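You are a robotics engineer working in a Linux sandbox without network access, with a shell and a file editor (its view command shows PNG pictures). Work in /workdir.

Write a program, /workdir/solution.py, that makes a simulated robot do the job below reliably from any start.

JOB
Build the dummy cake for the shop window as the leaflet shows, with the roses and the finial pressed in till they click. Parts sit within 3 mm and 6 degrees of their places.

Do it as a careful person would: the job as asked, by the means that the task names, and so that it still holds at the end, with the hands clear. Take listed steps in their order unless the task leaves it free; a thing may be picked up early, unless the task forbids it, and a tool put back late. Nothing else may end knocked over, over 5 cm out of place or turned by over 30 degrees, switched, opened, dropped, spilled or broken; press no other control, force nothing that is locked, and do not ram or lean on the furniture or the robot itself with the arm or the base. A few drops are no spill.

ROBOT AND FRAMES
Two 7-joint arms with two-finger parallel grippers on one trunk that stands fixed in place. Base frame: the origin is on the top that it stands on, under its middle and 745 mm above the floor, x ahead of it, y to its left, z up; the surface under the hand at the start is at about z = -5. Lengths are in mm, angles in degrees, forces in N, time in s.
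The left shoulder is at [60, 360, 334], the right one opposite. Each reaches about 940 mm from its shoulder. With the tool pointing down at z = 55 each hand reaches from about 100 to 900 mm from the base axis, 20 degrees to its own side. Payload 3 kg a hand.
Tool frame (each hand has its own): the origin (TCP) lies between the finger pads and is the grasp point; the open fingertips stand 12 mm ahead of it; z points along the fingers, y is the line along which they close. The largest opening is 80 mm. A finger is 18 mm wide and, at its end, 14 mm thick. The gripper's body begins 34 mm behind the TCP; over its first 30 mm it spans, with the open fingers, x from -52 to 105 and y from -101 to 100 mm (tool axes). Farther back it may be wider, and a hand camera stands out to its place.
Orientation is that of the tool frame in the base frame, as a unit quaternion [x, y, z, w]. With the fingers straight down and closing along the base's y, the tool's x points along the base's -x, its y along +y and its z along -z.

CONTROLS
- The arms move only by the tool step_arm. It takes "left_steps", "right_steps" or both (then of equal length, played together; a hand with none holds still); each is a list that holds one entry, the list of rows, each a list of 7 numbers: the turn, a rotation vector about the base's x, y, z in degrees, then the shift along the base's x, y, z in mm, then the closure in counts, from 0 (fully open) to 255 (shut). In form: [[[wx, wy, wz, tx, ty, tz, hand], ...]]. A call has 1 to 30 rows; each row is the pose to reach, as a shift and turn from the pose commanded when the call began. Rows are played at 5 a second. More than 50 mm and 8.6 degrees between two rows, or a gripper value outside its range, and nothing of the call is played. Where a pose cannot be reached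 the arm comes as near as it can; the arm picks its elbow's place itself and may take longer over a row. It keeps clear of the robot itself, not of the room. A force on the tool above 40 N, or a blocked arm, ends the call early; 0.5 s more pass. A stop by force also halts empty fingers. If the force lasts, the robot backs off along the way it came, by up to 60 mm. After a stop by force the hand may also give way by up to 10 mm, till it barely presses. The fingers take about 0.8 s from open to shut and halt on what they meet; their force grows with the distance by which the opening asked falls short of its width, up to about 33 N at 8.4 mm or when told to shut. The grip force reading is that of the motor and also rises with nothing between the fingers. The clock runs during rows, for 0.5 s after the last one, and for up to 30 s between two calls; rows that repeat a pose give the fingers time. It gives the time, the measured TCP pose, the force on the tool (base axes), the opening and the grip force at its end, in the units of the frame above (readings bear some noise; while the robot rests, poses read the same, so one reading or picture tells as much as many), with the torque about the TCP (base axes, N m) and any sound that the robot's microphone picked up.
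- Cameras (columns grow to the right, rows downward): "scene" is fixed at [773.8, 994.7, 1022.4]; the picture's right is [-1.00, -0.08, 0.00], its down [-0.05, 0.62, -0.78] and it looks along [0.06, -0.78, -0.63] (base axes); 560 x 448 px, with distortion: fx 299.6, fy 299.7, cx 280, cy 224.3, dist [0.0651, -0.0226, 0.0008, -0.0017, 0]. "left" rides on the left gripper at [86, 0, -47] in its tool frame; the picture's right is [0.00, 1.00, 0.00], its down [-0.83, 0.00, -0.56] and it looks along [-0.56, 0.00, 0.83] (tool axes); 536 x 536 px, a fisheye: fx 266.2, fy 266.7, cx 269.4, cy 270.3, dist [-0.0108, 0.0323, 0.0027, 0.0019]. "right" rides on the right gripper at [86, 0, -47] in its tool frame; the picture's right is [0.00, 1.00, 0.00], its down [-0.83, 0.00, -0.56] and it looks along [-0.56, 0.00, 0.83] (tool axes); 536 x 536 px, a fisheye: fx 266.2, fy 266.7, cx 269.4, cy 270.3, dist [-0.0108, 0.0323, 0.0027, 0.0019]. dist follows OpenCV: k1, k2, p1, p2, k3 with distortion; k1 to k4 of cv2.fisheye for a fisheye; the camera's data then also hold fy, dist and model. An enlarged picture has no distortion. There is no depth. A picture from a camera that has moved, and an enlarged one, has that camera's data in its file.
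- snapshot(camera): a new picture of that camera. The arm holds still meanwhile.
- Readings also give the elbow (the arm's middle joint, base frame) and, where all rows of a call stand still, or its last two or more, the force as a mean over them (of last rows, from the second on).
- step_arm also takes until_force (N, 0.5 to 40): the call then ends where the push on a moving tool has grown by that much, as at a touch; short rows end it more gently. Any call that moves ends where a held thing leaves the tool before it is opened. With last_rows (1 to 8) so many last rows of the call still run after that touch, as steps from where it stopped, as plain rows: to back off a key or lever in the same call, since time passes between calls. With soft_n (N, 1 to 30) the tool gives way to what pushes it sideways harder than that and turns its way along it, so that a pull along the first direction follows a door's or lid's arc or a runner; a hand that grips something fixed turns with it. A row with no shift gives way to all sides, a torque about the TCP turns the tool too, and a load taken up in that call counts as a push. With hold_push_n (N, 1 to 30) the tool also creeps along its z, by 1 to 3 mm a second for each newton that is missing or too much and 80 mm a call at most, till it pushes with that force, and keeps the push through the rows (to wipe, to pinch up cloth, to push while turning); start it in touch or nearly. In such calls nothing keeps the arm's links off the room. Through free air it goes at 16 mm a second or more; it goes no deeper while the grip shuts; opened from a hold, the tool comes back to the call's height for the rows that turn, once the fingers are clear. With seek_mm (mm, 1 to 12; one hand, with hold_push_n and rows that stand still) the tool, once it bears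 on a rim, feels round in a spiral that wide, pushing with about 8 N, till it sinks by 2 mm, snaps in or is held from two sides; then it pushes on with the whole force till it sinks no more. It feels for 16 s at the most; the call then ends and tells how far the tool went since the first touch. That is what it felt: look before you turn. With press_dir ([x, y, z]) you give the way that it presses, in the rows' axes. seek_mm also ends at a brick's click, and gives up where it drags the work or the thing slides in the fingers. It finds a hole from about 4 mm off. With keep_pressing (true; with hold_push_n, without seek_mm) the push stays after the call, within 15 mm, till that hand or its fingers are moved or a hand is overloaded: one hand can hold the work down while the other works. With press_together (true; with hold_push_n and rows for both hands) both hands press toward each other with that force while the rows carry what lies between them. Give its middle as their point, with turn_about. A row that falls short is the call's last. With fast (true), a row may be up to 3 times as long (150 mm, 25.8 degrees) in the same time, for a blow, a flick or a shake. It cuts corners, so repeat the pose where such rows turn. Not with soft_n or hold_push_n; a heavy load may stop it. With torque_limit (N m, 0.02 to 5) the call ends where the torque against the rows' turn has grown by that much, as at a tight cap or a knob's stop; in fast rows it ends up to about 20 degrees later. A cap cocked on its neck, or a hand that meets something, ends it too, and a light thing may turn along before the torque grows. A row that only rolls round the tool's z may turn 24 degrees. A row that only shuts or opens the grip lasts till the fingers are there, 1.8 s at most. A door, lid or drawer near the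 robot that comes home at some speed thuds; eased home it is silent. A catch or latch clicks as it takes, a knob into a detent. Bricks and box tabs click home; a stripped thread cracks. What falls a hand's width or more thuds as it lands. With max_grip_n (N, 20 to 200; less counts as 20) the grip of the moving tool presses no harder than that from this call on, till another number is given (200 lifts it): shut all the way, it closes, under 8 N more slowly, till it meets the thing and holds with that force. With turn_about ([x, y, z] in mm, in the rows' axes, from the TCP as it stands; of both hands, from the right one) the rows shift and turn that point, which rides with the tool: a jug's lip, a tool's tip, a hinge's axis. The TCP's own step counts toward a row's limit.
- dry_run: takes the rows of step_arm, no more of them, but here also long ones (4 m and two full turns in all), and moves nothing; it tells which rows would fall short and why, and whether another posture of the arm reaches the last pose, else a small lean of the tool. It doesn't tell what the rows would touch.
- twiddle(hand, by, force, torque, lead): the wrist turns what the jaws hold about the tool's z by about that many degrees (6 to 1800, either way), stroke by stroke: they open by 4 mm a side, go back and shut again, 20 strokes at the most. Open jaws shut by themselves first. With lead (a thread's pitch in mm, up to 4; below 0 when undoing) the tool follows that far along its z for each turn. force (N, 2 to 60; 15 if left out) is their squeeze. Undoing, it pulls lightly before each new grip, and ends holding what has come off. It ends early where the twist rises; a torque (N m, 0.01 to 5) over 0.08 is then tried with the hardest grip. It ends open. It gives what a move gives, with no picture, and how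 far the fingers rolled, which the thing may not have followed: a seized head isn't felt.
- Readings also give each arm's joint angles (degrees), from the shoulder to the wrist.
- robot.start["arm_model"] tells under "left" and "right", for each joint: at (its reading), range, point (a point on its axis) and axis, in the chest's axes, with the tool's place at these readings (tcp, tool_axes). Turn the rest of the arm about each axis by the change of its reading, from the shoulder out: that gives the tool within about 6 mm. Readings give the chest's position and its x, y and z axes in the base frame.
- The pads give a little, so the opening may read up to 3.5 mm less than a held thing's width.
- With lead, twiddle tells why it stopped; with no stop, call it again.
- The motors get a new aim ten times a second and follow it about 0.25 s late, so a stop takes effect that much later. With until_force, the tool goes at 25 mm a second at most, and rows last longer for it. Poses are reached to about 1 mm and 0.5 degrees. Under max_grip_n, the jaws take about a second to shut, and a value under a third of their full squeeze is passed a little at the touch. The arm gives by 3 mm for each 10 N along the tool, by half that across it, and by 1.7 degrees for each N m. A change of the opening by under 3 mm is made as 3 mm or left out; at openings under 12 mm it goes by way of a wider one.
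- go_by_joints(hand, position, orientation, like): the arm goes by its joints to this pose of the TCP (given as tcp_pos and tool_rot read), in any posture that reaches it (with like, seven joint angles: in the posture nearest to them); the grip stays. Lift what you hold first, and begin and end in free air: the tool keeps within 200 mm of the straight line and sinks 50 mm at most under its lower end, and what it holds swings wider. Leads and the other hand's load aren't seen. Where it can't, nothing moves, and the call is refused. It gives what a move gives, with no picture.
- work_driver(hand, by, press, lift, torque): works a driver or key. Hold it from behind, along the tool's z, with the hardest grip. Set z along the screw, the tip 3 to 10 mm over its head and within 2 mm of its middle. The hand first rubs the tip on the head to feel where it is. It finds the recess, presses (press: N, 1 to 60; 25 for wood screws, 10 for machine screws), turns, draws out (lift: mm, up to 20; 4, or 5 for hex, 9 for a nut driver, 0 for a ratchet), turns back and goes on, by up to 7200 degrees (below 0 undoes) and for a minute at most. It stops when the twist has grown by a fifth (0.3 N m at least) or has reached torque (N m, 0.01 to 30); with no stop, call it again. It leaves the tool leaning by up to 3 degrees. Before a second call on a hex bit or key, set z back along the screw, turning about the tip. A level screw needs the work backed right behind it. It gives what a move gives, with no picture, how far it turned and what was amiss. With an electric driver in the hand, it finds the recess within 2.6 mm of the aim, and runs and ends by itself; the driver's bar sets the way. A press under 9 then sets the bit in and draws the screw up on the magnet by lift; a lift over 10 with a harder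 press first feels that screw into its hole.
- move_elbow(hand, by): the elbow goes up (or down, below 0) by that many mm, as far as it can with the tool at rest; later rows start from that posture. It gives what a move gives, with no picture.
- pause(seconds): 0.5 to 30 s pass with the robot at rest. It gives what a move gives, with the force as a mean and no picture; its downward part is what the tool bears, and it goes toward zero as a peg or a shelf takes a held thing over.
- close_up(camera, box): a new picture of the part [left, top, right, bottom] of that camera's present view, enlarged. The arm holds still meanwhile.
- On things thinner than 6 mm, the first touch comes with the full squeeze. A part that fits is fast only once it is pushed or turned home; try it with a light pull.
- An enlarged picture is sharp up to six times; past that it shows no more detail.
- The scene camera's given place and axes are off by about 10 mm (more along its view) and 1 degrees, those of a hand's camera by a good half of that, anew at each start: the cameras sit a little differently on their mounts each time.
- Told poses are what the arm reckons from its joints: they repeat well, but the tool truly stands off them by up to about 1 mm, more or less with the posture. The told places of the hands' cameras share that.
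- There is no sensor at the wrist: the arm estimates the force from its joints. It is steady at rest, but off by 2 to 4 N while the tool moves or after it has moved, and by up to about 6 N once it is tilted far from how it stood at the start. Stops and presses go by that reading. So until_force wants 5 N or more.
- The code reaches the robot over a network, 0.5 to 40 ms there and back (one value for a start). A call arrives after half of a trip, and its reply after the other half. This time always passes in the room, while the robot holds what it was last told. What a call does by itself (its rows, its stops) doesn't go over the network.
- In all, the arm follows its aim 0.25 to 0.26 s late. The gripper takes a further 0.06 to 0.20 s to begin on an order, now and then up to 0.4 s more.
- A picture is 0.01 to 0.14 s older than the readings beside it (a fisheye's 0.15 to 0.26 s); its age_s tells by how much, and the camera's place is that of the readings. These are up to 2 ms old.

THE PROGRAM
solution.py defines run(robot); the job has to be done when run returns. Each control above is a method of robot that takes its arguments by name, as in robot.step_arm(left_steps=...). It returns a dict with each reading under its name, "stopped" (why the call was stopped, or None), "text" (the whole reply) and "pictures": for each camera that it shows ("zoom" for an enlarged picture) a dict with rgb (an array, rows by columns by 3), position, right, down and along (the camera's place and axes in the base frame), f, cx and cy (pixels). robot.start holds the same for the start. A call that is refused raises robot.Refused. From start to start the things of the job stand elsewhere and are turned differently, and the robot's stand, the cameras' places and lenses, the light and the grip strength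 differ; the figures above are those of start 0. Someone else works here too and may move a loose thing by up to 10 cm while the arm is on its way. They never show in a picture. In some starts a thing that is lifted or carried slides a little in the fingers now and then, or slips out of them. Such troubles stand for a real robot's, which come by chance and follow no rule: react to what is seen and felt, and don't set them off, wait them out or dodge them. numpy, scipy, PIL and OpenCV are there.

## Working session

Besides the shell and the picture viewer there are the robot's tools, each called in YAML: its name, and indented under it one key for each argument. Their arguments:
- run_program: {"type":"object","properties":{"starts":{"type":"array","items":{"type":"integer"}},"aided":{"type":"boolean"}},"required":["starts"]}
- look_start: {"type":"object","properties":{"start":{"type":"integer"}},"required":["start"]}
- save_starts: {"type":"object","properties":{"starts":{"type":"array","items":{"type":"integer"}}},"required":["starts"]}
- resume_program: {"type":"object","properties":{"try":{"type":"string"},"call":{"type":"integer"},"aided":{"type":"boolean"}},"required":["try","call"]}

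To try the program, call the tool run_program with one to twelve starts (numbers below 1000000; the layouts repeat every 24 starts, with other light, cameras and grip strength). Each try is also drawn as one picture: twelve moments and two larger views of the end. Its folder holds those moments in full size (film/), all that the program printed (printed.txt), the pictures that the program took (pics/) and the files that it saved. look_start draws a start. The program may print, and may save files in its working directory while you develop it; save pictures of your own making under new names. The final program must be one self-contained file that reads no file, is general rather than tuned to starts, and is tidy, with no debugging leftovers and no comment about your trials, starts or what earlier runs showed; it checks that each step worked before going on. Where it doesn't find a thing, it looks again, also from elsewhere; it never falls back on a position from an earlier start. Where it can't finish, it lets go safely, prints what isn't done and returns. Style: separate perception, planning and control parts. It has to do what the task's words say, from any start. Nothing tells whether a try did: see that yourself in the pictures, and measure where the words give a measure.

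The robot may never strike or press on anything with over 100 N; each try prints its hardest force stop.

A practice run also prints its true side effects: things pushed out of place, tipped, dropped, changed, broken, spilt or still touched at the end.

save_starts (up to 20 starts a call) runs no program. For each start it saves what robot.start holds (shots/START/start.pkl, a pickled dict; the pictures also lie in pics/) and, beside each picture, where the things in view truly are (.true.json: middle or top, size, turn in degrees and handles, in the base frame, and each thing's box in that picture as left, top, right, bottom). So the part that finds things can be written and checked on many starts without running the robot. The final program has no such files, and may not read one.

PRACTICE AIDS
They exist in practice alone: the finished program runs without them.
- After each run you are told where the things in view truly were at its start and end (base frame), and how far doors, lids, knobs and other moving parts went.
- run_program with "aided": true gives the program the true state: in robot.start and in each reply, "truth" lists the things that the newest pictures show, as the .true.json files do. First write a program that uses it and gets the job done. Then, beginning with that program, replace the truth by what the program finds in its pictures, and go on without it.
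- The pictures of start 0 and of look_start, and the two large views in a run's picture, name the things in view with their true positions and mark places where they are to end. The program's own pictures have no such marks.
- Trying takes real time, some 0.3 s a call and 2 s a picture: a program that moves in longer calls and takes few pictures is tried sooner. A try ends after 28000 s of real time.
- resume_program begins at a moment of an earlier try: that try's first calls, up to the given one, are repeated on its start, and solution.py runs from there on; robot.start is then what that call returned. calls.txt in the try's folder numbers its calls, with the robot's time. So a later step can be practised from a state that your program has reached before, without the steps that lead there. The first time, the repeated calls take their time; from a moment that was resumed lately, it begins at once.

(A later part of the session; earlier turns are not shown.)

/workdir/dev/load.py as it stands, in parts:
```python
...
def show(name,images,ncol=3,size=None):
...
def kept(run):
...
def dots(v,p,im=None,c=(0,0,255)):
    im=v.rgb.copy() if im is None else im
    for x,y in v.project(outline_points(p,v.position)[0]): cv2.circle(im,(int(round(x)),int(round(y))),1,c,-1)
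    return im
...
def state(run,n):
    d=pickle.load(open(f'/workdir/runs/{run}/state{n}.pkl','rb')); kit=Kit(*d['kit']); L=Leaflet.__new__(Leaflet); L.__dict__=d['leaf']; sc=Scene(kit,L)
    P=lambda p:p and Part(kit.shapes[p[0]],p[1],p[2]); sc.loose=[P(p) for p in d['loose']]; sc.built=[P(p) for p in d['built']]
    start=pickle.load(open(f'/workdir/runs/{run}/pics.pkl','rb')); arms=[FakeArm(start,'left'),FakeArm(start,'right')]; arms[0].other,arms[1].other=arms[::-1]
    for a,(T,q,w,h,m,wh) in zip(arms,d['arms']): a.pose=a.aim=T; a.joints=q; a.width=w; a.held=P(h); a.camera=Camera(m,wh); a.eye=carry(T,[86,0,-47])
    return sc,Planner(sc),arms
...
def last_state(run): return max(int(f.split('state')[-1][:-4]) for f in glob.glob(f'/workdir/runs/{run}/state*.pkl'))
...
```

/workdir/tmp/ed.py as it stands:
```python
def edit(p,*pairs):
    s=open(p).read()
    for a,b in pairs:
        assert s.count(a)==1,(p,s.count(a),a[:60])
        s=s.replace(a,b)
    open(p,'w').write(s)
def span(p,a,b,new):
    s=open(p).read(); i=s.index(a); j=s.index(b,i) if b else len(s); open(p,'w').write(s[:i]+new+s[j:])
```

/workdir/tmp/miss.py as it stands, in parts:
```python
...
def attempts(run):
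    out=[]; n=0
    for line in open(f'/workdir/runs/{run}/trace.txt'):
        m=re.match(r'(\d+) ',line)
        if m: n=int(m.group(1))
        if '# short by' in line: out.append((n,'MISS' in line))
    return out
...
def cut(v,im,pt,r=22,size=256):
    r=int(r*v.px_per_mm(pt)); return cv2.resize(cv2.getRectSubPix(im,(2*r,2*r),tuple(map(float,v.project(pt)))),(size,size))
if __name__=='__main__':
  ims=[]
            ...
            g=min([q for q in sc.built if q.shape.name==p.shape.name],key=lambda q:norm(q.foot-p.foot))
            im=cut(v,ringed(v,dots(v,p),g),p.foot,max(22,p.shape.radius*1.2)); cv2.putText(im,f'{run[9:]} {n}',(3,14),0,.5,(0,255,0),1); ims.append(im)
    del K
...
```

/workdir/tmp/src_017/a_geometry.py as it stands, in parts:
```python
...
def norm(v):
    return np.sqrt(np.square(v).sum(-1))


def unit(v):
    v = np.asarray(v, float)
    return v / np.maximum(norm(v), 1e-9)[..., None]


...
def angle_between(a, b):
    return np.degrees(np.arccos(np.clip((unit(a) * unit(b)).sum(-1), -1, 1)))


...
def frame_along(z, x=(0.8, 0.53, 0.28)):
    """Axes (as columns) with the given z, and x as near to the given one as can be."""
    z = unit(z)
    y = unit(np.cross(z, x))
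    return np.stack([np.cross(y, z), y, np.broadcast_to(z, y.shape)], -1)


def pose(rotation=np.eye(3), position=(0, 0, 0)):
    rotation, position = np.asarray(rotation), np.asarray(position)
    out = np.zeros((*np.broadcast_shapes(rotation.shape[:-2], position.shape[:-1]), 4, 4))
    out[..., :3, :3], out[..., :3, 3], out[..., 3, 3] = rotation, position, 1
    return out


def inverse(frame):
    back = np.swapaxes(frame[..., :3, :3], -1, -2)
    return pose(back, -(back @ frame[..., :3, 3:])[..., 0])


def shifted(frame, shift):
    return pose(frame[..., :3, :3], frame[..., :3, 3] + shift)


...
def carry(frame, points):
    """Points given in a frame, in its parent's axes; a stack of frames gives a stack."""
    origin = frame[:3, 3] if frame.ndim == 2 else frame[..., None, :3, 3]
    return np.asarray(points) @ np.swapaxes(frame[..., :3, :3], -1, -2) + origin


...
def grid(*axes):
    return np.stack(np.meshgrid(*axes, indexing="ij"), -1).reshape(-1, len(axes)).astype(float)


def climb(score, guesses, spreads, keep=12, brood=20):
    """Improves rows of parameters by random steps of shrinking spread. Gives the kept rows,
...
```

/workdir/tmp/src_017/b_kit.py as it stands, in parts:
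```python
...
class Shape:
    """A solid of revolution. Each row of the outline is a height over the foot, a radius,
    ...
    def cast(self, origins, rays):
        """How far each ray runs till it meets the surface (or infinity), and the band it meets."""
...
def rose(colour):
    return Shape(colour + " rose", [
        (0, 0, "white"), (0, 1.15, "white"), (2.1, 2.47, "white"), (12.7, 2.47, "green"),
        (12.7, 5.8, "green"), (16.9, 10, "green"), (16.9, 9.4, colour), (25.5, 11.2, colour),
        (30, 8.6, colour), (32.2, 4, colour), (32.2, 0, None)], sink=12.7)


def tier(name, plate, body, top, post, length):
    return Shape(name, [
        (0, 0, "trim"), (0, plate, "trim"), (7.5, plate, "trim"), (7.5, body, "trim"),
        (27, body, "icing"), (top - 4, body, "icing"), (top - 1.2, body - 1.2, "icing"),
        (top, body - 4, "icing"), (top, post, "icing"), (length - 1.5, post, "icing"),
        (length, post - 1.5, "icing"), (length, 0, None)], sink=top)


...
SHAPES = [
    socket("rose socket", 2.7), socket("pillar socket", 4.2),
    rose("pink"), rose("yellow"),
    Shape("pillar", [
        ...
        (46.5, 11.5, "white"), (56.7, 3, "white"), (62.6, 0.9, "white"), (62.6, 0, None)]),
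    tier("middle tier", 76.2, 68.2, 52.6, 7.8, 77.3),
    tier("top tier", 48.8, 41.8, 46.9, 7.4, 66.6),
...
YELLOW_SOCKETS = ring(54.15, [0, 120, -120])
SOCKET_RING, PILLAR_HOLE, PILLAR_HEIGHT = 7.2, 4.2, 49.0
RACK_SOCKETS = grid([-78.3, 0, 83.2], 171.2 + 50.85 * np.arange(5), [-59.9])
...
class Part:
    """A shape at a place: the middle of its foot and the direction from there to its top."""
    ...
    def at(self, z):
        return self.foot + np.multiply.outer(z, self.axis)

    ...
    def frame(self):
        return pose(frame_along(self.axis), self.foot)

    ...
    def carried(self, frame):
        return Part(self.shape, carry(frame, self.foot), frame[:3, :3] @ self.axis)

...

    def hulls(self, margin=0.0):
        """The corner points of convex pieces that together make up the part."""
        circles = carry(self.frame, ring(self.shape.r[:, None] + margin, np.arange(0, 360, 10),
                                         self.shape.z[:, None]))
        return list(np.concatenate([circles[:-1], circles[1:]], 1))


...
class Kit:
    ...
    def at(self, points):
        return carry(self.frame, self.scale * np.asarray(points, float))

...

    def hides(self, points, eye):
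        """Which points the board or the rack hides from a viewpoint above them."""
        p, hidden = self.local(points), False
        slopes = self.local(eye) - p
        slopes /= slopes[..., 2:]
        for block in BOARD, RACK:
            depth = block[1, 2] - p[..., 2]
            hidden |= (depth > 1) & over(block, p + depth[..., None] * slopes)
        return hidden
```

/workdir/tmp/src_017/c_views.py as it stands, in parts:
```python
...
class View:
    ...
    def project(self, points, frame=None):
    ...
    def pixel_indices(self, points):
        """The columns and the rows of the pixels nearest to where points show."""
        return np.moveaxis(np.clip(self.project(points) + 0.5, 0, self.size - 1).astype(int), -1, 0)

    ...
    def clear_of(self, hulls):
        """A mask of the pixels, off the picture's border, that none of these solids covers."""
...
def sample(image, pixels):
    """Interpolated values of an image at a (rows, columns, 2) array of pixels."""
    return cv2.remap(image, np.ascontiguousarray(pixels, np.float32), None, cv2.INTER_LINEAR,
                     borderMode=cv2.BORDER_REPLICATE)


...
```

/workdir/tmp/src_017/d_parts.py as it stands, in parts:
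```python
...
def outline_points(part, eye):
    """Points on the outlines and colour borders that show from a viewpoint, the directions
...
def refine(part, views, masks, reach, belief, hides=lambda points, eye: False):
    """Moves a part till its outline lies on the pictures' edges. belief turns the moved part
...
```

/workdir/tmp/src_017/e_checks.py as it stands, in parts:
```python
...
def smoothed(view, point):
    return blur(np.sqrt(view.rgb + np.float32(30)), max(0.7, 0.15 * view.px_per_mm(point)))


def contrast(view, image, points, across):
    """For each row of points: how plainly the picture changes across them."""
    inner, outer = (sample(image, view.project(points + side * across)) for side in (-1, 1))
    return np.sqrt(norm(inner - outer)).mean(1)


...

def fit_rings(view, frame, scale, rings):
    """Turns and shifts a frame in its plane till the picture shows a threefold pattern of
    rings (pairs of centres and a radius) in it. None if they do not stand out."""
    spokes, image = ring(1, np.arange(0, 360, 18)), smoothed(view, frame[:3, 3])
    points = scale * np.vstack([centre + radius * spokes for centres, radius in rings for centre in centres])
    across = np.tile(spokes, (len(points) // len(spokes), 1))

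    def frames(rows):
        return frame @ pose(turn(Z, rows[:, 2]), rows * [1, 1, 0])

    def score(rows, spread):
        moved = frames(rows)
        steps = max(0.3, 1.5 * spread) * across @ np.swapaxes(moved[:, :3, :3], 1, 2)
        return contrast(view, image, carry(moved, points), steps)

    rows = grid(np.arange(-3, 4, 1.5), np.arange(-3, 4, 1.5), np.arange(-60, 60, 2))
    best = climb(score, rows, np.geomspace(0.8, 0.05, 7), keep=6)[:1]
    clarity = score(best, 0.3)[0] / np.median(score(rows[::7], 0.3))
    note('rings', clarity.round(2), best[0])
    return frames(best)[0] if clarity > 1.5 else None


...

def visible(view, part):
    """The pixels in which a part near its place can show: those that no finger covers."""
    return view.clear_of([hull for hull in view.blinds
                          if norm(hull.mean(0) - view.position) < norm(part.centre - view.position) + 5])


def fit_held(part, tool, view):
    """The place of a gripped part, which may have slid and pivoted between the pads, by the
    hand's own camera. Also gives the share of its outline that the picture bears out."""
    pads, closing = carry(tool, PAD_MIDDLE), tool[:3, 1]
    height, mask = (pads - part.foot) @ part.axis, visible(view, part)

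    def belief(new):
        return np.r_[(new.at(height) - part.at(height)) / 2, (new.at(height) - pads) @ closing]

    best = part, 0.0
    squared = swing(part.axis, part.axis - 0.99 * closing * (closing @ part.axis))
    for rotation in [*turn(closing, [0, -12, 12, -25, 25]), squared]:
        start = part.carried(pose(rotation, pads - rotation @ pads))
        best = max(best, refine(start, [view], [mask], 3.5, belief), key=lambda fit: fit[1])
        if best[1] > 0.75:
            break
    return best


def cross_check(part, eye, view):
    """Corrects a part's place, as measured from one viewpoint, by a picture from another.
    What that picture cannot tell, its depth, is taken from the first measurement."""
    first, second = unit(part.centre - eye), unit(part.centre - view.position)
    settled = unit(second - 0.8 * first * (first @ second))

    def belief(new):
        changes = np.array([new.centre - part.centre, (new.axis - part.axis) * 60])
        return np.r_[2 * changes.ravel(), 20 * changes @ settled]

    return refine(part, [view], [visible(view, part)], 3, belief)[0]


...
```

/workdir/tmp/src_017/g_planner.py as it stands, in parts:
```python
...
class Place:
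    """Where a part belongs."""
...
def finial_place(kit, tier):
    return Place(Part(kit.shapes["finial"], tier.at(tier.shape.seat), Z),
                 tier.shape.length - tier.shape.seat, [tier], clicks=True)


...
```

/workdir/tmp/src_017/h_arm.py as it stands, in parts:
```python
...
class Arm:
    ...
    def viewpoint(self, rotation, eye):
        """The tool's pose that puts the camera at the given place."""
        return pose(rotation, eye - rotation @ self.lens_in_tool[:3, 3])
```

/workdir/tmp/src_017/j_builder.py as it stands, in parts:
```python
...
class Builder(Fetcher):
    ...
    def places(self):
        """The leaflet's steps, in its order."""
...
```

```bash
cd /workdir && python3 - <<'E'
exec(open('tmp/ed.py').read())
edit('src/b_kit.py',('tier("middle tier", 76.2, 68.2, 52.6,','tier("middle tier", 76.2, 68.2, 51.9,'),('7.2, 4.2, 49.0','7.2, 4.2, 48.7'),
('''    def hulls(self, margin=0.0):''','''    def hides(self, points, eye):
        """Which points the part hides from a viewpoint."""
        runs, _ = self.shape.cast(carry(inverse(self.frame), eye), unit(points - eye) @ self.frame[:3, :3])
        return (runs > 0) & (runs < norm(points - eye) - 3)

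    def hulls(self, margin=0.0):'''))
span('src/e_checks.py','def contrast','def fit_rings','''def contrast(view, image, points, across, weights=None):
    """For each row of points: how plainly the picture changes across them."""
    inner, outer = (sample(image, view.project(points + side * across)) for side in (-1, 1))
    return np.average(np.sqrt(norm(inner - outer)), 1, weights)


def visible(view, part):
    """The pixels in which a part near its place can show: those that no finger covers."""
    return view.clear_of([hull for hull in view.blinds
                          if norm(hull.mean(0) - view.position) < norm(part.centre - view.position) + 5])


def hidden_by(parts):
    return lambda points, eye: np.any([part.hides(points, eye) for part in parts], axis=0)


def displacement(view, parts, others, reach):
    """How far across the line of sight a picture shows some parts from their supposed places.
    Zero if too little of them shows past the fingers and the other parts."""
    points, across, trust = map(np.concatenate, zip(*(outline_points(part, view.position) for part in parts)))
    x, y = view.pixel_indices(points)
    shows = visible(view, parts[0])[y, x] > hidden_by(others)(points, view.position)
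    if shows.sum() < 60:
        return np.zeros(3)
    points, across, trust = points[shows], across[shows], trust[shows]
    axes, image = frame_along(points.mean(0) - view.position)[:, :2], smoothed(view, points[0])

    def score(shifts, spread):
        return (contrast(view, image, points + (shifts @ axes.T)[:, None], max(0.25, 2 * spread) * across, trust)
                * (1 - 0.1 * (norm(shifts) / reach) ** 2))

    steps = np.linspace(-reach, reach, 29)
    return axes @ climb(score, grid(steps, steps), [reach / 25, reach / 80], keep=4)[0]


''')
span('src/e_checks.py','''def visible(view, part):
    """The pixels in which a part near its place can show: those that no finger covers."""
    return view.clear_of([hull for hull in view.blinds
                          if norm(hull.mean(0) - view.position) < norm(part.centre - view.position) + 5])


def fit_held''','def fit_held','')
edit('src/e_checks.py',('def cross_check(part, eye, view):','def cross_check(part, eye, view, others=()):'),
('''    def belief(new):
        changes = np.array([new.centre - part.centre, (new.axis - part.axis) * 60])
        return np.r_[2 * changes.ravel(), 20 * changes @ settled]

    return refine(part, [view], [visible(view, part)], 3, belief)[0]''','''    shift = displacement(view, [part], others, 8)
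    start = part.carried(pose(position=shift - second * (shift @ settled) / (second @ settled)))

    def belief(new):
        changes = np.array([new.centre - start.centre, (new.axis - start.axis) * 60])
        return np.r_[2 * changes.ravel(), 20 * changes @ settled]

    return refine(start, [view], [visible(view, part)], 1.5, belief, hidden_by(others))[0]'''),
('''(first @ second))

    shift''','''(first @ second))
    shift'''))
E
cat > tmp/cross.py <<'E'
exec(open('/workdir/tmp/miss.py').read().split("if __name__")[0])
def places_of(sc):
    out=[]; kit=sc.kit
    for i,p in enumerate(sc.built):
        if p.shape.is_tier: marks=sc.built[i-3:i]
        elif p.shape.name=='finial': marks=[sc.built[i-1]]
        else: marks=[Part(kit.shapes['rose socket' if p.shape.is_rose else 'pillar socket'],p.at(p.shape.seat),Z)]
        out.append((p,marks,[kit.bottom_tier]+sc.built[:i]))
    return out
def marked(v,im,marks,d):
    for m in marks:
        for x,y in v.project(outline_points(m,v.position)[0][::2]+d): cv2.circle(im,(int(round(x)),int(round(y))),1,(255,0,0),-1)
    return im
ims=[]
for run in sorted(glob.glob(f'/workdir/runs/{sys.argv[1]}*')):
    run=os.path.basename(run); K=kept(run); sc,pl,arms=state(run,last_state(run)); P=places_of(sc); prev=False
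    for n,miss in attempts(run):
        h,c=([k for k in K if k['n']<n and k['tag']==t][-1] for t in('held','cross')); hv,cv=h['views'][0],c['views'][0]; held=h['parts'][1]; old=c['parts'][1]
        g,marks,others=min([q for q in P if q[0].shape.name==held.shape.name],key=lambda q:norm(q[0].foot-held.foot))
        oldshift=(cv.told-cv.raw)[:3,3]; cv.told=cv.raw
        dh=displacement(hv,marks,others+[held],3.5); dc=displacement(cv,marks,others+[held],3.5); cv.told=shifted(cv.told,-dc)
        new=cross_check(held.carried(pose(position=-dh)),hv.position,cv,others); d=new.foot-old.foot
        if miss or norm(d[:2])>1.5 or norm(dh)>2.2: print(run[9:],n,held.shape.name[:4],'MISS' if miss else '    ','dh',dh.round(1),'dc',dc.round(1),norm(dc+oldshift).round(1),'new-old',d.round(1),norm(d[:2]).round(1))
        if (miss and not prev) if sys.argv[2]=='m' else (not miss and not prev and (norm(d[:2])>1.5 or norm(dh)>2.2)):
            r=max(22,held.shape.radius*1.2)
            ims+=[cut(hv,marked(hv,dots(hv,held),marks,dh),held.foot,r),cut(cv,marked(cv,dots(cv,new),marks,0),new.foot,r)]; cv2.putText(ims[-2],f'{run[9:]} {n}',(3,14),0,.5,(0,255,0),1)
        prev=miss
    del K
show('a',ims[:36],6)
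E
python3 tmp/cross.py 017 m | sed 's/  */ /g'
```

```text
14 435 yell dh [-1. 1.4 2.2] dc [ 1.8 0.3 -0.5] 0.1 new-old [ 0.2 -2.4 -0.6] 2.4
14 493 yell MISS dh [-0.2 0.4 -0.8] dc [ 1.6 0.5 -1. ] 0.0 new-old [-5.1 -1. 0.9] 5.2
14 508 yell MISS dh [-0.2 0.5 -0.8] dc [ 1.5 0.5 -1.1] 0.0 new-old [-5. -0.6 2.3] 5.0
14 520 yell MISS dh [-0.1 0.2 -0.7] dc [ 1.5 0.5 -1. ] 0.0 new-old [-5.1 -0.8 0.8] 5.2
14 532 yell MISS dh [-0.3 0.2 -1.1] dc [ 1.2 0.3 -1. ] 0.0 new-old [-5.2 -0.8 1.4] 5.2
14 697 pill MISS dh [0. 0. 0.] dc [ 1.2 -1.4 -0.4] 0.0 new-old [ 0.1 0. -0. ] 0.1
14 703 pill MISS dh [0. 0. 0.] dc [ 1.1 -1.4 -0.6] 0.0 new-old [ 0.1 0.1 -0. ] 0.1
14 718 pill MISS dh [0. 0. 0.] dc [-0.5 0.3 -0.1] 0.0 new-old [-1.3 7.9 4.5] 8.0
14 733 pill MISS dh [0. 0. 0.] dc [-0.6 0.5 0. ] 0.0 new-old [3.9 2.2 6.3] 4.5
15 467 yell MISS dh [-2.6 -1.7 -1.9] dc [0.2 0.4 0.9] 0.1 new-old [ 1. 2.4 -1.1] 2.6
15 473 yell MISS dh [0. 0. 0.] dc [-0. 0.4 0.7] 0.0 new-old [ 0. 0.1 -0. ] 0.1
15 648 pill dh [ 0.5 -2.4 -0.7] dc [ 0.5 -0.4 -0.1] 0.0 new-old [ 0.6 1. -0.7] 1.2
16 89 pink MISS dh [-0.6 0.2 0.3] dc [-0. -0.2 -0.3] 0.1 new-old [3.1 4.2 1.5] 5.2
16 126 pink dh [ 2. -0.4 4.6] dc [ 0.3 -0.3 -0.2] 0.0 new-old [ 1.2 2.5 -1.8] 2.7
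17 531 yell dh [1. 0.6 3.6] dc [ 0.4 -0.1 -0.1] 0.0 new-old [ 0.1 0.5 -0.3] 0.5
18 634 yell dh [ 1.1 0.7 -1.3] dc [ 0.4 -0.5 -0.6] 0.1 new-old [-0.3 -1.6 1.1] 1.7
18 679 yell dh [ 0. 0.2 -0.1] dc [ 1.1 -0.4 -1.2] 0.1 new-old [ 4.8 -1.1 0.4] 4.9
19 302 pill MISS dh [0. 0. 0.] dc [-0.1 0.2 0.2] 0.0 new-old [ 0. -0. 0.] 0.0
19 502 yell dh [ 1.3 1.1 -0.5] dc [ 0.4 -0.2 -0.2] 0.0 new-old [-0.5 -1.7 0.5] 1.8
19 696 pill MISS dh [ 2.1 -1.3 -1. ] dc [1. 0.2 0.7] 0.1 new-old [-1.5 1.9 1.5] 2.4
19 702 pill MISS dh [ 2.1 -1.3 -1.1] dc [1.2 0.5 0.4] 0.1 new-old [-1.5 1.8 1.5] 2.4
19 711 pill dh [ 2. -1.1 -1.1] dc [1.1 0.5 0.5] 0.1 new-old [-1.4 1.7 1.4] 2.2
19 741 top dh [ 0.1 -1.7 -0.2] dc [ 1.7 0.6 -0.8] 0.0 new-old [-0.3 1.6 0.5] 1.6
20 515 yell MISS dh [2.3 1. 0.4] dc [-0.6 0.1 -0.2] 0.0 new-old [-1.5 -5.1 -4.4] 5.3
20 524 yell MISS dh [2.1 1. 0.3] dc [-0.7 0.1 -0.1] 0.0 new-old [-0.1 -5.8 -3.9] 5.8
20 539 yell MISS dh [2.2 1.1 0.2] dc [-0.8 0.2 -0.1] 0.0 new-old [-0.5 -5.9 -3.9] 6.0
20 545 yell MISS dh [2.3 1.2 0.1] dc [-0.7 0.2 -0.1] 0.0 new-old [-1.7 -5.4 -4.3] 5.7
20 587 yell MISS dh [2.2 1.4 0.1] dc [-0.8 0.3 0.1] 0.1 new-old [-4.6 1.6 0.5] 4.8
20 599 yell MISS dh [ 2.2 1.5 -0.2] dc [-0.5 0.2 0.1] 0.0 new-old [-4.7 1.2 0.1] 4.8
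20 614 yell dh [2.2 1.3 0.2] dc [-0.6 0.2 0.1] 0.0 new-old [-0.6 -2.1 0.9] 2.1
20 854 fini MISS dh [0. 0. 0.] dc [ 1. 0.4 -0.4] 0.1 new-old [-0.1 0.2 0.1] 0.2
20 869 fini MISS dh [0. 0. 0.] dc [ 1. 0.5 -0.5] 0.1 new-old [-0. 0.1 0.2] 0.1
21 80 pink MISS dh [-0.5 -0.1 -0.3] dc [-0.1 -0.4 -0.9] 0.0 new-old [ 0.1 -0.3 0.1] 0.3
21 86 pink MISS dh [-0.5 -0.2 -0.4] dc [-0.2 -0.4 -0.9] 0.1 new-old [ 0.1 -0.1 0.1] 0.2
22 446 yell dh [ 0.6 0.4 -1.5] dc [ 0.1 -0.7 -0.9] 0.0 new-old [-0.9 -1.4 1.1] 1.6
22 497 yell MISS dh [ 0.9 0.7 -1.6] dc [ 0.5 -0.7 -1. ] 0.1 new-old [-0.7 -1.7 0.8] 1.9
22 503 yell MISS dh [ 0.8 0.6 -1.5] dc [ 0.4 -0.6 -0.9] 0.0 new-old [-0.6 -1.6 0.7] 1.7
22 560 yell MISS dh [-0.1 0.5 -1.6] dc [-0.7 -0.4 -0.8] 0.0 new-old [ 0.1 -0.9 0.3] 0.9
22 566 yell MISS dh [-0.1 0. -1.3] dc [-0.5 -0.4 -1. ] 0.1 new-old [ 0.1 -0.4 0.2] 0.4
22 581 yell MISS dh [ 0. 0.7 -1.6] dc [-0.5 -0.4 -1. ] 0.0 new-old [ 4.6 -1.2 3.3] 4.7
22 596 yell dh [0.5 1.4 1.6] dc [-0.4 -0.4 -0.9] 0.0 new-old [ 0.2 -1.2 0.4] 1.3
22 691 pill MISS dh [0. 0. 0.] dc [ 0.5 -1.2 -1.1] 0.0 new-old [-5. 5.9 0.2] 7.7
22 700 pill MISS dh [0. 0. 0.] dc [ 0.6 -1.2 -1.1] 0.1 new-old [ 0.1 0. -0. ] 0.1
22 709 pill MISS dh [0. 0. 0.] dc [ 0.6 -1.3 -1.1] 0.0 new-old [-4.6 6.7 1.3] 8.1
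22 718 pill MISS dh [0. 0. 0.] dc [ 0.7 -1.3 -1.1] 0.1 new-old [-5.8 7. 0.5] 9.1
22 827 fini MISS dh [0. 0. 0.] dc [0.3 0.1 0.1] 0.1 new-old [0. 0. 0.1] 0.0
22 833 fini MISS dh [0. 0. 0.] dc [-0. -0.1 0.1] 0.1 new-old [-0. 0. -0.] 0.0
22 842 fini MISS dh [0. 0. 0.] dc [-0.3 -0.2 -0. ] 0.0 new-old [-0. -0. -0.] 0.0
23 309 pink dh [ 1.6 -0.2 4.2] dc [-0.1 -0.4 -0.6] 0.0 new-old [ 1. 2.1 -1.5] 2.3
23 801 yell MISS dh [-0.6 -0.1 4.2] dc [ 0.6 -0.1 -1. ] 0.0 new-old [-5.5 -5.5 -2.5] 7.8
23 816 yell MISS dh [ 0.2 -0.3 0.6] dc [ 0.6 -0.1 -1. ] 0.0 new-old [-9.6 -7. 3.7] 11.8
```

View /workdir/tmp/a.png

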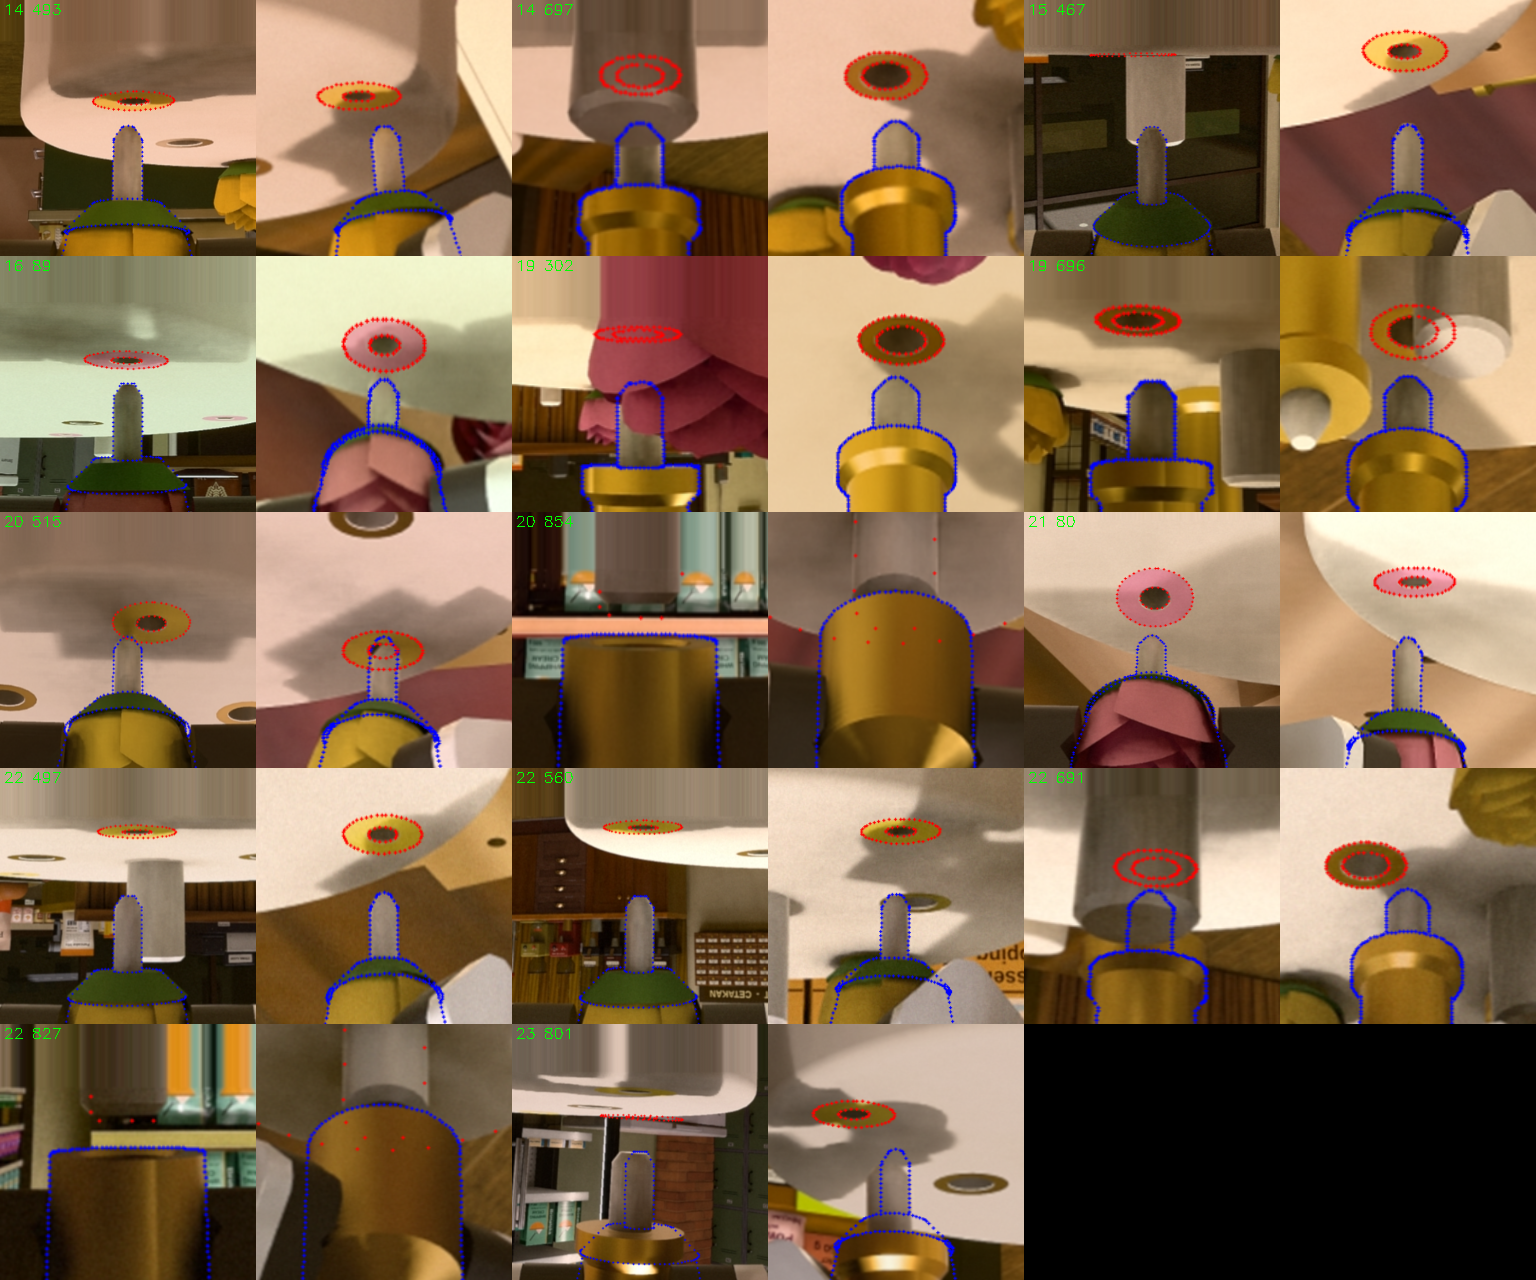

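```bash
cd /workdir && cat > tt.sh <<'E'
# tt.sh run from to
sed -n "/^$2 /,/^$3 /p" runs/$1/trace.txt | grep -v " pic " | sed 's/ q \[[^]]*\]//; s/np.float64//g; s/  */ /g; s/\[ /[/g; s/: the force on the tool changed.*//; s/<complete<insist//; s/{.until_force.: /{/; s/stopped in row/stop/' | cut -c1-${4:-130}
E
sh tt.sh 017_start21 75 97; echo; sh tt.sh 017_start22 822 855
```

```text
75 129.4 r sweep<go<watch<put [693.1, -321.6, 188.9] F [-0.6, 0.4, -1.9] w 80.1 
 # held 0.61 moved [0.21 0.39 -0.44] 0.2 w 20.2
 # cross moved [0.75 0.74 -0.56] off [0.89 1. 21.41] [0.01 0.01]
78 131.2 l line<line_up<put [587.8, -12.1, 119.8] F [-0.1, 1.1, -0.9] w 20.2 
79 132.0 l line<put [588.7, -12.6, 117.6] F [0.8, 0.4, -0.5] w 20.2 
 # aimed [0.5 0.45]
80 133.7 l feel<put {6} [588.5, -13.0, 112.8] F [2.9, 1.9, 0.1] w 20.2 ["stop 6 (left hand)
 # short by [0.3 0.05 10.38] tilt 1.0 MISS
81 135.0 l line<put [588.1, -12.8, 124.3] F [1.5, 2.3, -0.2] w 20.2 
 # held 0.65 moved [0.13 0.3 -0.3 ] 0.2 w 20.2
 # cross moved [0.71 0.69 -0.22] off [0.18 0. 21.9 ] [0. -0.]
84 136.7 l line<line_up<put [588.2, -14.0, 120.2] F [1.0, 0.8, 1.2] w 20.2 
85 137.4 l line<put [588.4, -14.2, 117.5] F [0.8, 1.6, 1.1] w 20.2 
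 # aimed [-0.23 0.39]
86 139.2 l feel<put {6} [588.8, -14.5, 114.4] F [-0.4, 2.7, 1.1] w 20.0 ["stop 6 (left hand)
 # short by [0.17 0.09 12. ] tilt 1.0 MISS
87 140.5 l line<put [588.2, -14.1, 124.3] F [-0.3, 2.1, -0.1] w 20.0 
 # held 0.65 moved [0.1 -0.16 0.11] 0.1 w 20.0
 # cross moved [0.69 0.67 -0.22] off [0.36 -1.48 22.01] [0. -0.]
90 142.2 l line<line_up<put [586.6, -11.3, 120.1] F [0.3, 1.0, 1.0] w 20.0 
 # held 0.63 moved [-0.52 -0.57 0.54] 0.6 w 20.0
 # cross moved [1.14 1.14 -0.9 ] off [-1.32 1.22 17.67] [-0.01 0. ]
93 143.8 l line<line_up<put [586.7, -11.3, 119.9] F [-0.3, 1.6, -0.2] w 20.0 
94 144.5 l line<put [587.9, -10.5, 117.7] F [0.2, 2.0, -0.6] w 20.0 
 # aimed [-0.64 0.43]
95 147.6 l feel<put {6} [588.0, -11.6, 103.6] F [0.9, 1.4, 1.6] w 20.0 ["stop 13 (left hand)
 # short by [-0.54 -0.67 1.17] tilt 1.0 
96 148.3 l press<put [588.2, -11.5, 103.3] F [-0.2, 0.6, 4.0] w 20.0 
97 149.0 l press<put [588.0, -11.6, 103.2] F [1.0, 1.6, 6.3] w 20.0 

822 1557.7 r line<line_up<put [617.3, -82.0, 315.8] F [0.7, -0.1, -0.1] w 25.4 
 # held 0.93 moved [0.27 -0.14 -0.44] 0.1 w 25.4
 # cross moved [-0.59 -2.48 -0.25] off [0.23 -0.43 23.95] [0. -0.01]
825 1558.9 r line<line_up<put [617.3, -81.8, 315.8] F [0.9, -0.5, -0.1] w 25.4 
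826 1559.8 r line<put [616.7, -81.4, 314.5] F [0.7, -0.2, -0.2] w 25.4 
 # aimed [-0.16 -0.33]
827 1562.0 r feel<put {6} [617.4, -81.8, 306.6] F [2.1, -0.4, 1.2] w 25.4 ["stop 8 (right hand)
 # short by [0.54 -0.73 14.72] tilt 42.0 MISS
828 1563.5 r line<put [616.1, -81.0, 320.8] F [1.5, -0.4, 0.2] w 25.4 
 # held 0.92 moved [-0.01 -0.25 0.19] 0.0 w 25.4
 # cross moved [-0.31 -1.88 0.03] off [-0.69 0.87 29.4 ] [-0. -0.]
831 1564.9 r line<line_up<put [615.3, -79.6, 315.7] F [1.2, -0.3, -0.5] w 25.4 
832 1565.7 r line<put [616.2, -81.0, 313.1] F [0.8, 0.3, 0.1] w 25.4 
 # aimed [-0.32 0.4 ]
833 1567.7 r feel<put {6} [616.3, -81.5, 307.2] F [1.8, -0.4, 0.7] w 25.4 ["stop 7 (right hand)
 # short by [-0.22 -0.1 15.78] tilt 42.0 MISS
834 1569.2 r line<put [616.2, -80.7, 320.7] F [1.9, 0.4, -0.9] w 25.4 
 # held 0.94 moved [-0.06 0.12 0.29] 0.1 w 25.4
 # cross moved [-0.31 -1.6 -0.08] off [-0.61 1.45 29.45] [-0. 0.]
837 1570.6 r line<line_up<put [616.9, -82.5, 314.9] F [0.4, 0.3, -0.1] w 25.4 
 # held 0.94 moved [0.03 0.18 -0.03] 0.2 w 25.4
 # cross moved [-0.26 -1.74 0.07] off [0.07 -0.31 23.78] [0.01 0. ]
840 1571.8 r line<line_up<put [616.9, -82.6, 314.9] F [0.4, 0.0, -0.2] w 25.4 
841 1572.6 r line<put [617.8, -83.4, 312.3] F [0.7, 0.5, -0.3] w 25.4 
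 # aimed [-0.64 1.08]
842 1574.7 r feel<put {6} [617.7, -83.0, 306.8] F [0.4, -0.4, 0.3] w 25.4 ["stop 8 (right hand)
 # short by [-0.74 1.48 15.68] tilt 42.0 MISS
843 1576.2 r line<put [618.4, -85.6, 320.4] F [0.4, -0.3, -0.4] w 25.4 
 # held 0.95 moved [-0.07 -0.05 -0.1 ] 0.1 w 25.4
 # cross moved [-0.28 -1.38 -0.08] off [1.62 -3.12 29.02] [-0. 0.]
846 1577.6 r line<line_up<put [616.8, -83.3, 315.3] F [0.3, -0.4, -0.2] w 25.4 
 # held 0.94 moved [0.14 -0.1 0.32] 0.1 w 25.4
 # cross moved [-0.32 -1.56 -0.09] off [0.11 -1.11 24.23] [-0. 0.]
849 1579.0 r line<line_up<put [616.8, -83.4, 315.3] F [0.2, -0.3, -0.1] w 25.4 
850 1579.7 r line<put [617.0, -82.0, 312.9] F [0.4, -0.1, 0.5] w 25.4 
 # aimed [0.37 -0.94]
851 1583.9 r feel<put {6} [617.0, -82.1, 292.1] F [0.1, -0.5, 0.5] w 25.4 ["stop 17 (right hand)
 # short by [0.37 -1.04 1.05] tilt 42.0 
852 1584.6 r press<put [617.2, -82.0, 292.0] F [-0.1, -0.1, 3.8] w 25.4 
853 1585.4 r press<put [617.2, -82.1, 291.9] F [0.6, 0.2, 8.2] w 25.4 
854 1586.1 r press<put [617.7, -81.9, 291.9] F [-1.0, -0.7, 10.0] w 25.4 
855 1586.8 r press<put [617.6, -82.3, 291.8] F [0.1, 0.6, 13.8] w 25.4 
```

```bash
cd /workdir && python3 - <<'E'
exec(open('tmp/ed.py').read())
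edit('src/b_kit.py',('''    rose("pink"), rose("yellow"),''','''    Shape("post", [(0, 0, "icing"), (0, 7.4, "icing"), (18.2, 7.4, "icing"), (19.7, 5.9, "icing"),
                   (19.7, 0, None)]),
    rose("pink"), rose("yellow"),'''))
edit('src/g_planner.py',('''    return Place(Part(kit.shapes["finial"], tier.at(tier.shape.seat), Z),
                 tier.shape.length - tier.shape.seat, [tier], clicks=True)''','''    post = Part(kit.shapes["post"], tier.at(tier.shape.seat), Z)
    return Place(Part(kit.shapes["finial"], post.foot, Z), post.shape.length, [post, tier], clicks=True)'''))
edit('src/e_checks.py',('''    Zero if too little of them shows past the fingers and the other parts."""''','''    Zero if too little of them shows past the fingers and the other parts, or only edge on."""'''),
('''    if shows.sum() < 60:''','''    edge_on = parts[0].shape.length < 1 and angle_between(view.position - parts[0].foot, Z) > 83
    if shows.sum() < 60 or edge_on:'''))
edit('tmp/cross.py',("marks=[sc.built[i-1]]","marks=[Part(kit.shapes['post'],p.foot,Z),sc.built[i-1]]"),("'dh',dh.round(1)","'el',(90-angle_between(hv.position-marks[0].foot,Z)).round(),'dh',dh.round(1)"),
("if miss or norm(d[:2])>1.5 or norm(dh)>2.2:","if held.shape.name=='finial' or not miss and (norm(d[:2])>1.5 or norm(dh)>2.2):"),("(not miss and not prev and (norm","(not prev and held.shape.name=='finial' and int(run[9:])>18 or not miss and (norm"))
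E
sed -i 's/\[held\],3.5/[held],3/g' tmp/cross.py; python3 tmp/cross.py 017 g | sed 's/  */ /g'
```

```text
14 824 fini el 14.0 dh [0. 0. 0.] dc [ 0.4 0.7 -0.7] 0.2 new-old [-0. -0.3 -0.1] 0.3
15 648 pill el 34.0 dh [ 0.5 -2.3 -0.7] dc [ 0.5 -0.4 -0.2] 0.0 new-old [ 0.5 1.1 -0.7] 1.2
15 701 fini el 11.0 dh [0. 0. 0.] dc [-0.4 0.4 -0.6] 0.1 new-old [-0.1 0.1 0.2] 0.1
16 725 fini el 4.0 dh [ 0.6 0.2 -1.2] dc [-0.4 -0.3 0.2] 0.2 new-old [-0.4 1.2 0.7] 1.3
17 742 fini el 16.0 dh [0. 0. 0.] dc [ 0.4 0.6 -0.6] 0.2 new-old [-0.1 -0.3 -0.1] 0.3
18 634 yell el 29.0 dh [ 1.1 0.8 -1.3] dc [ 0.4 -0.5 -0.7] 0.1 new-old [-0.3 -1.6 1.1] 1.7
18 679 yell el 27.0 dh [-0. 0.2 -0.2] dc [ 1.2 -0.4 -1.2] 0.0 new-old [ 4.8 -1.1 0.4] 4.9
18 850 fini el 5.0 dh [0. 0. 0.] dc [ 0.4 0.8 -1. ] 0.6 new-old [-0.4 -0.6 0. ] 0.8
19 502 yell el 26.0 dh [ 1.3 1.1 -0.5] dc [ 0.4 -0.2 -0.3] 0.0 new-old [-0.5 -1.7 0.5] 1.8
19 711 pill el 17.0 dh [ 2. -1.1 -1.1] dc [1.1 0.5 0.5] 0.1 new-old [-1.5 1.7 1.4] 2.3
19 741 top el 73.0 dh [ 0.2 -1.6 -0.2] dc [ 1.7 0.6 -0.8] 0.1 new-old [-0.2 1.6 0.4] 1.6
19 771 fini el 13.0 dh [ 1.1 -0.1 -1.4] dc [ 1.3 0.8 -0.8] 0.1 new-old [-0.3 1.6 1.2] 1.6
20 614 yell el 16.0 dh [2.2 1.3 0.2] dc [-0.6 0.2 0. ] 0.0 new-old [-0.6 -2. 0.9] 2.1
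20 854 fini MISS el 9.0 dh [0.8 0. 0.1] dc [ 1.2 0.5 -0.4] 0.2 new-old [-0.3 0.3 0.2] 0.4
20 869 fini MISS el 9.0 dh [ 0.5 0. -0.1] dc [ 1.2 0.6 -0.5] 0.2 new-old [-0.3 0.3 0.3] 0.4
20 878 fini el 9.0 dh [0.5 0. 0.3] dc [ 1.2 0.5 -0.5] 0.1 new-old [-0.2 0.1 0.1] 0.2
21 699 fini el 18.0 dh [0. 0. 0.] dc [-0.5 -0. -0.1] 0.3 new-old [-0.2 -0.4 -0.1] 0.4
22 446 yell el 22.0 dh [ 0.5 0.4 -1.5] dc [ 0.1 -0.7 -0.9] 0.0 new-old [-0.9 -1.4 1.1] 1.7
22 827 fini MISS el 10.0 dh [ 0.3 -0. 1.6] dc [0.3 0.1 0.1] 0.1 new-old [ 0.3 -0.4 -0.3] 0.5
22 833 fini MISS el 13.0 dh [0. 0. 0.] dc [ 0.2 0.1 -0. ] 0.3 new-old [-0.1 -0.3 -0.1] 0.3
22 842 fini MISS el 10.0 dh [-0.5 -0. 2. ] dc [-0.1 0. -0.1] 0.3 new-old [ 0.7 -1.6 -1. ] 1.8
22 851 fini el 10.0 dh [-0.1 -0. 2.6] dc [-0.1 -0.1 0.1] 0.3 new-old [ 0.7 -1.6 -1. ] 1.7
23 1114 fini el -2.0 dh [0. 0. 0.] dc [ 0.2 1. -1.6] 0.3 new-old [-0. -0.2 0.1] 0.2
```

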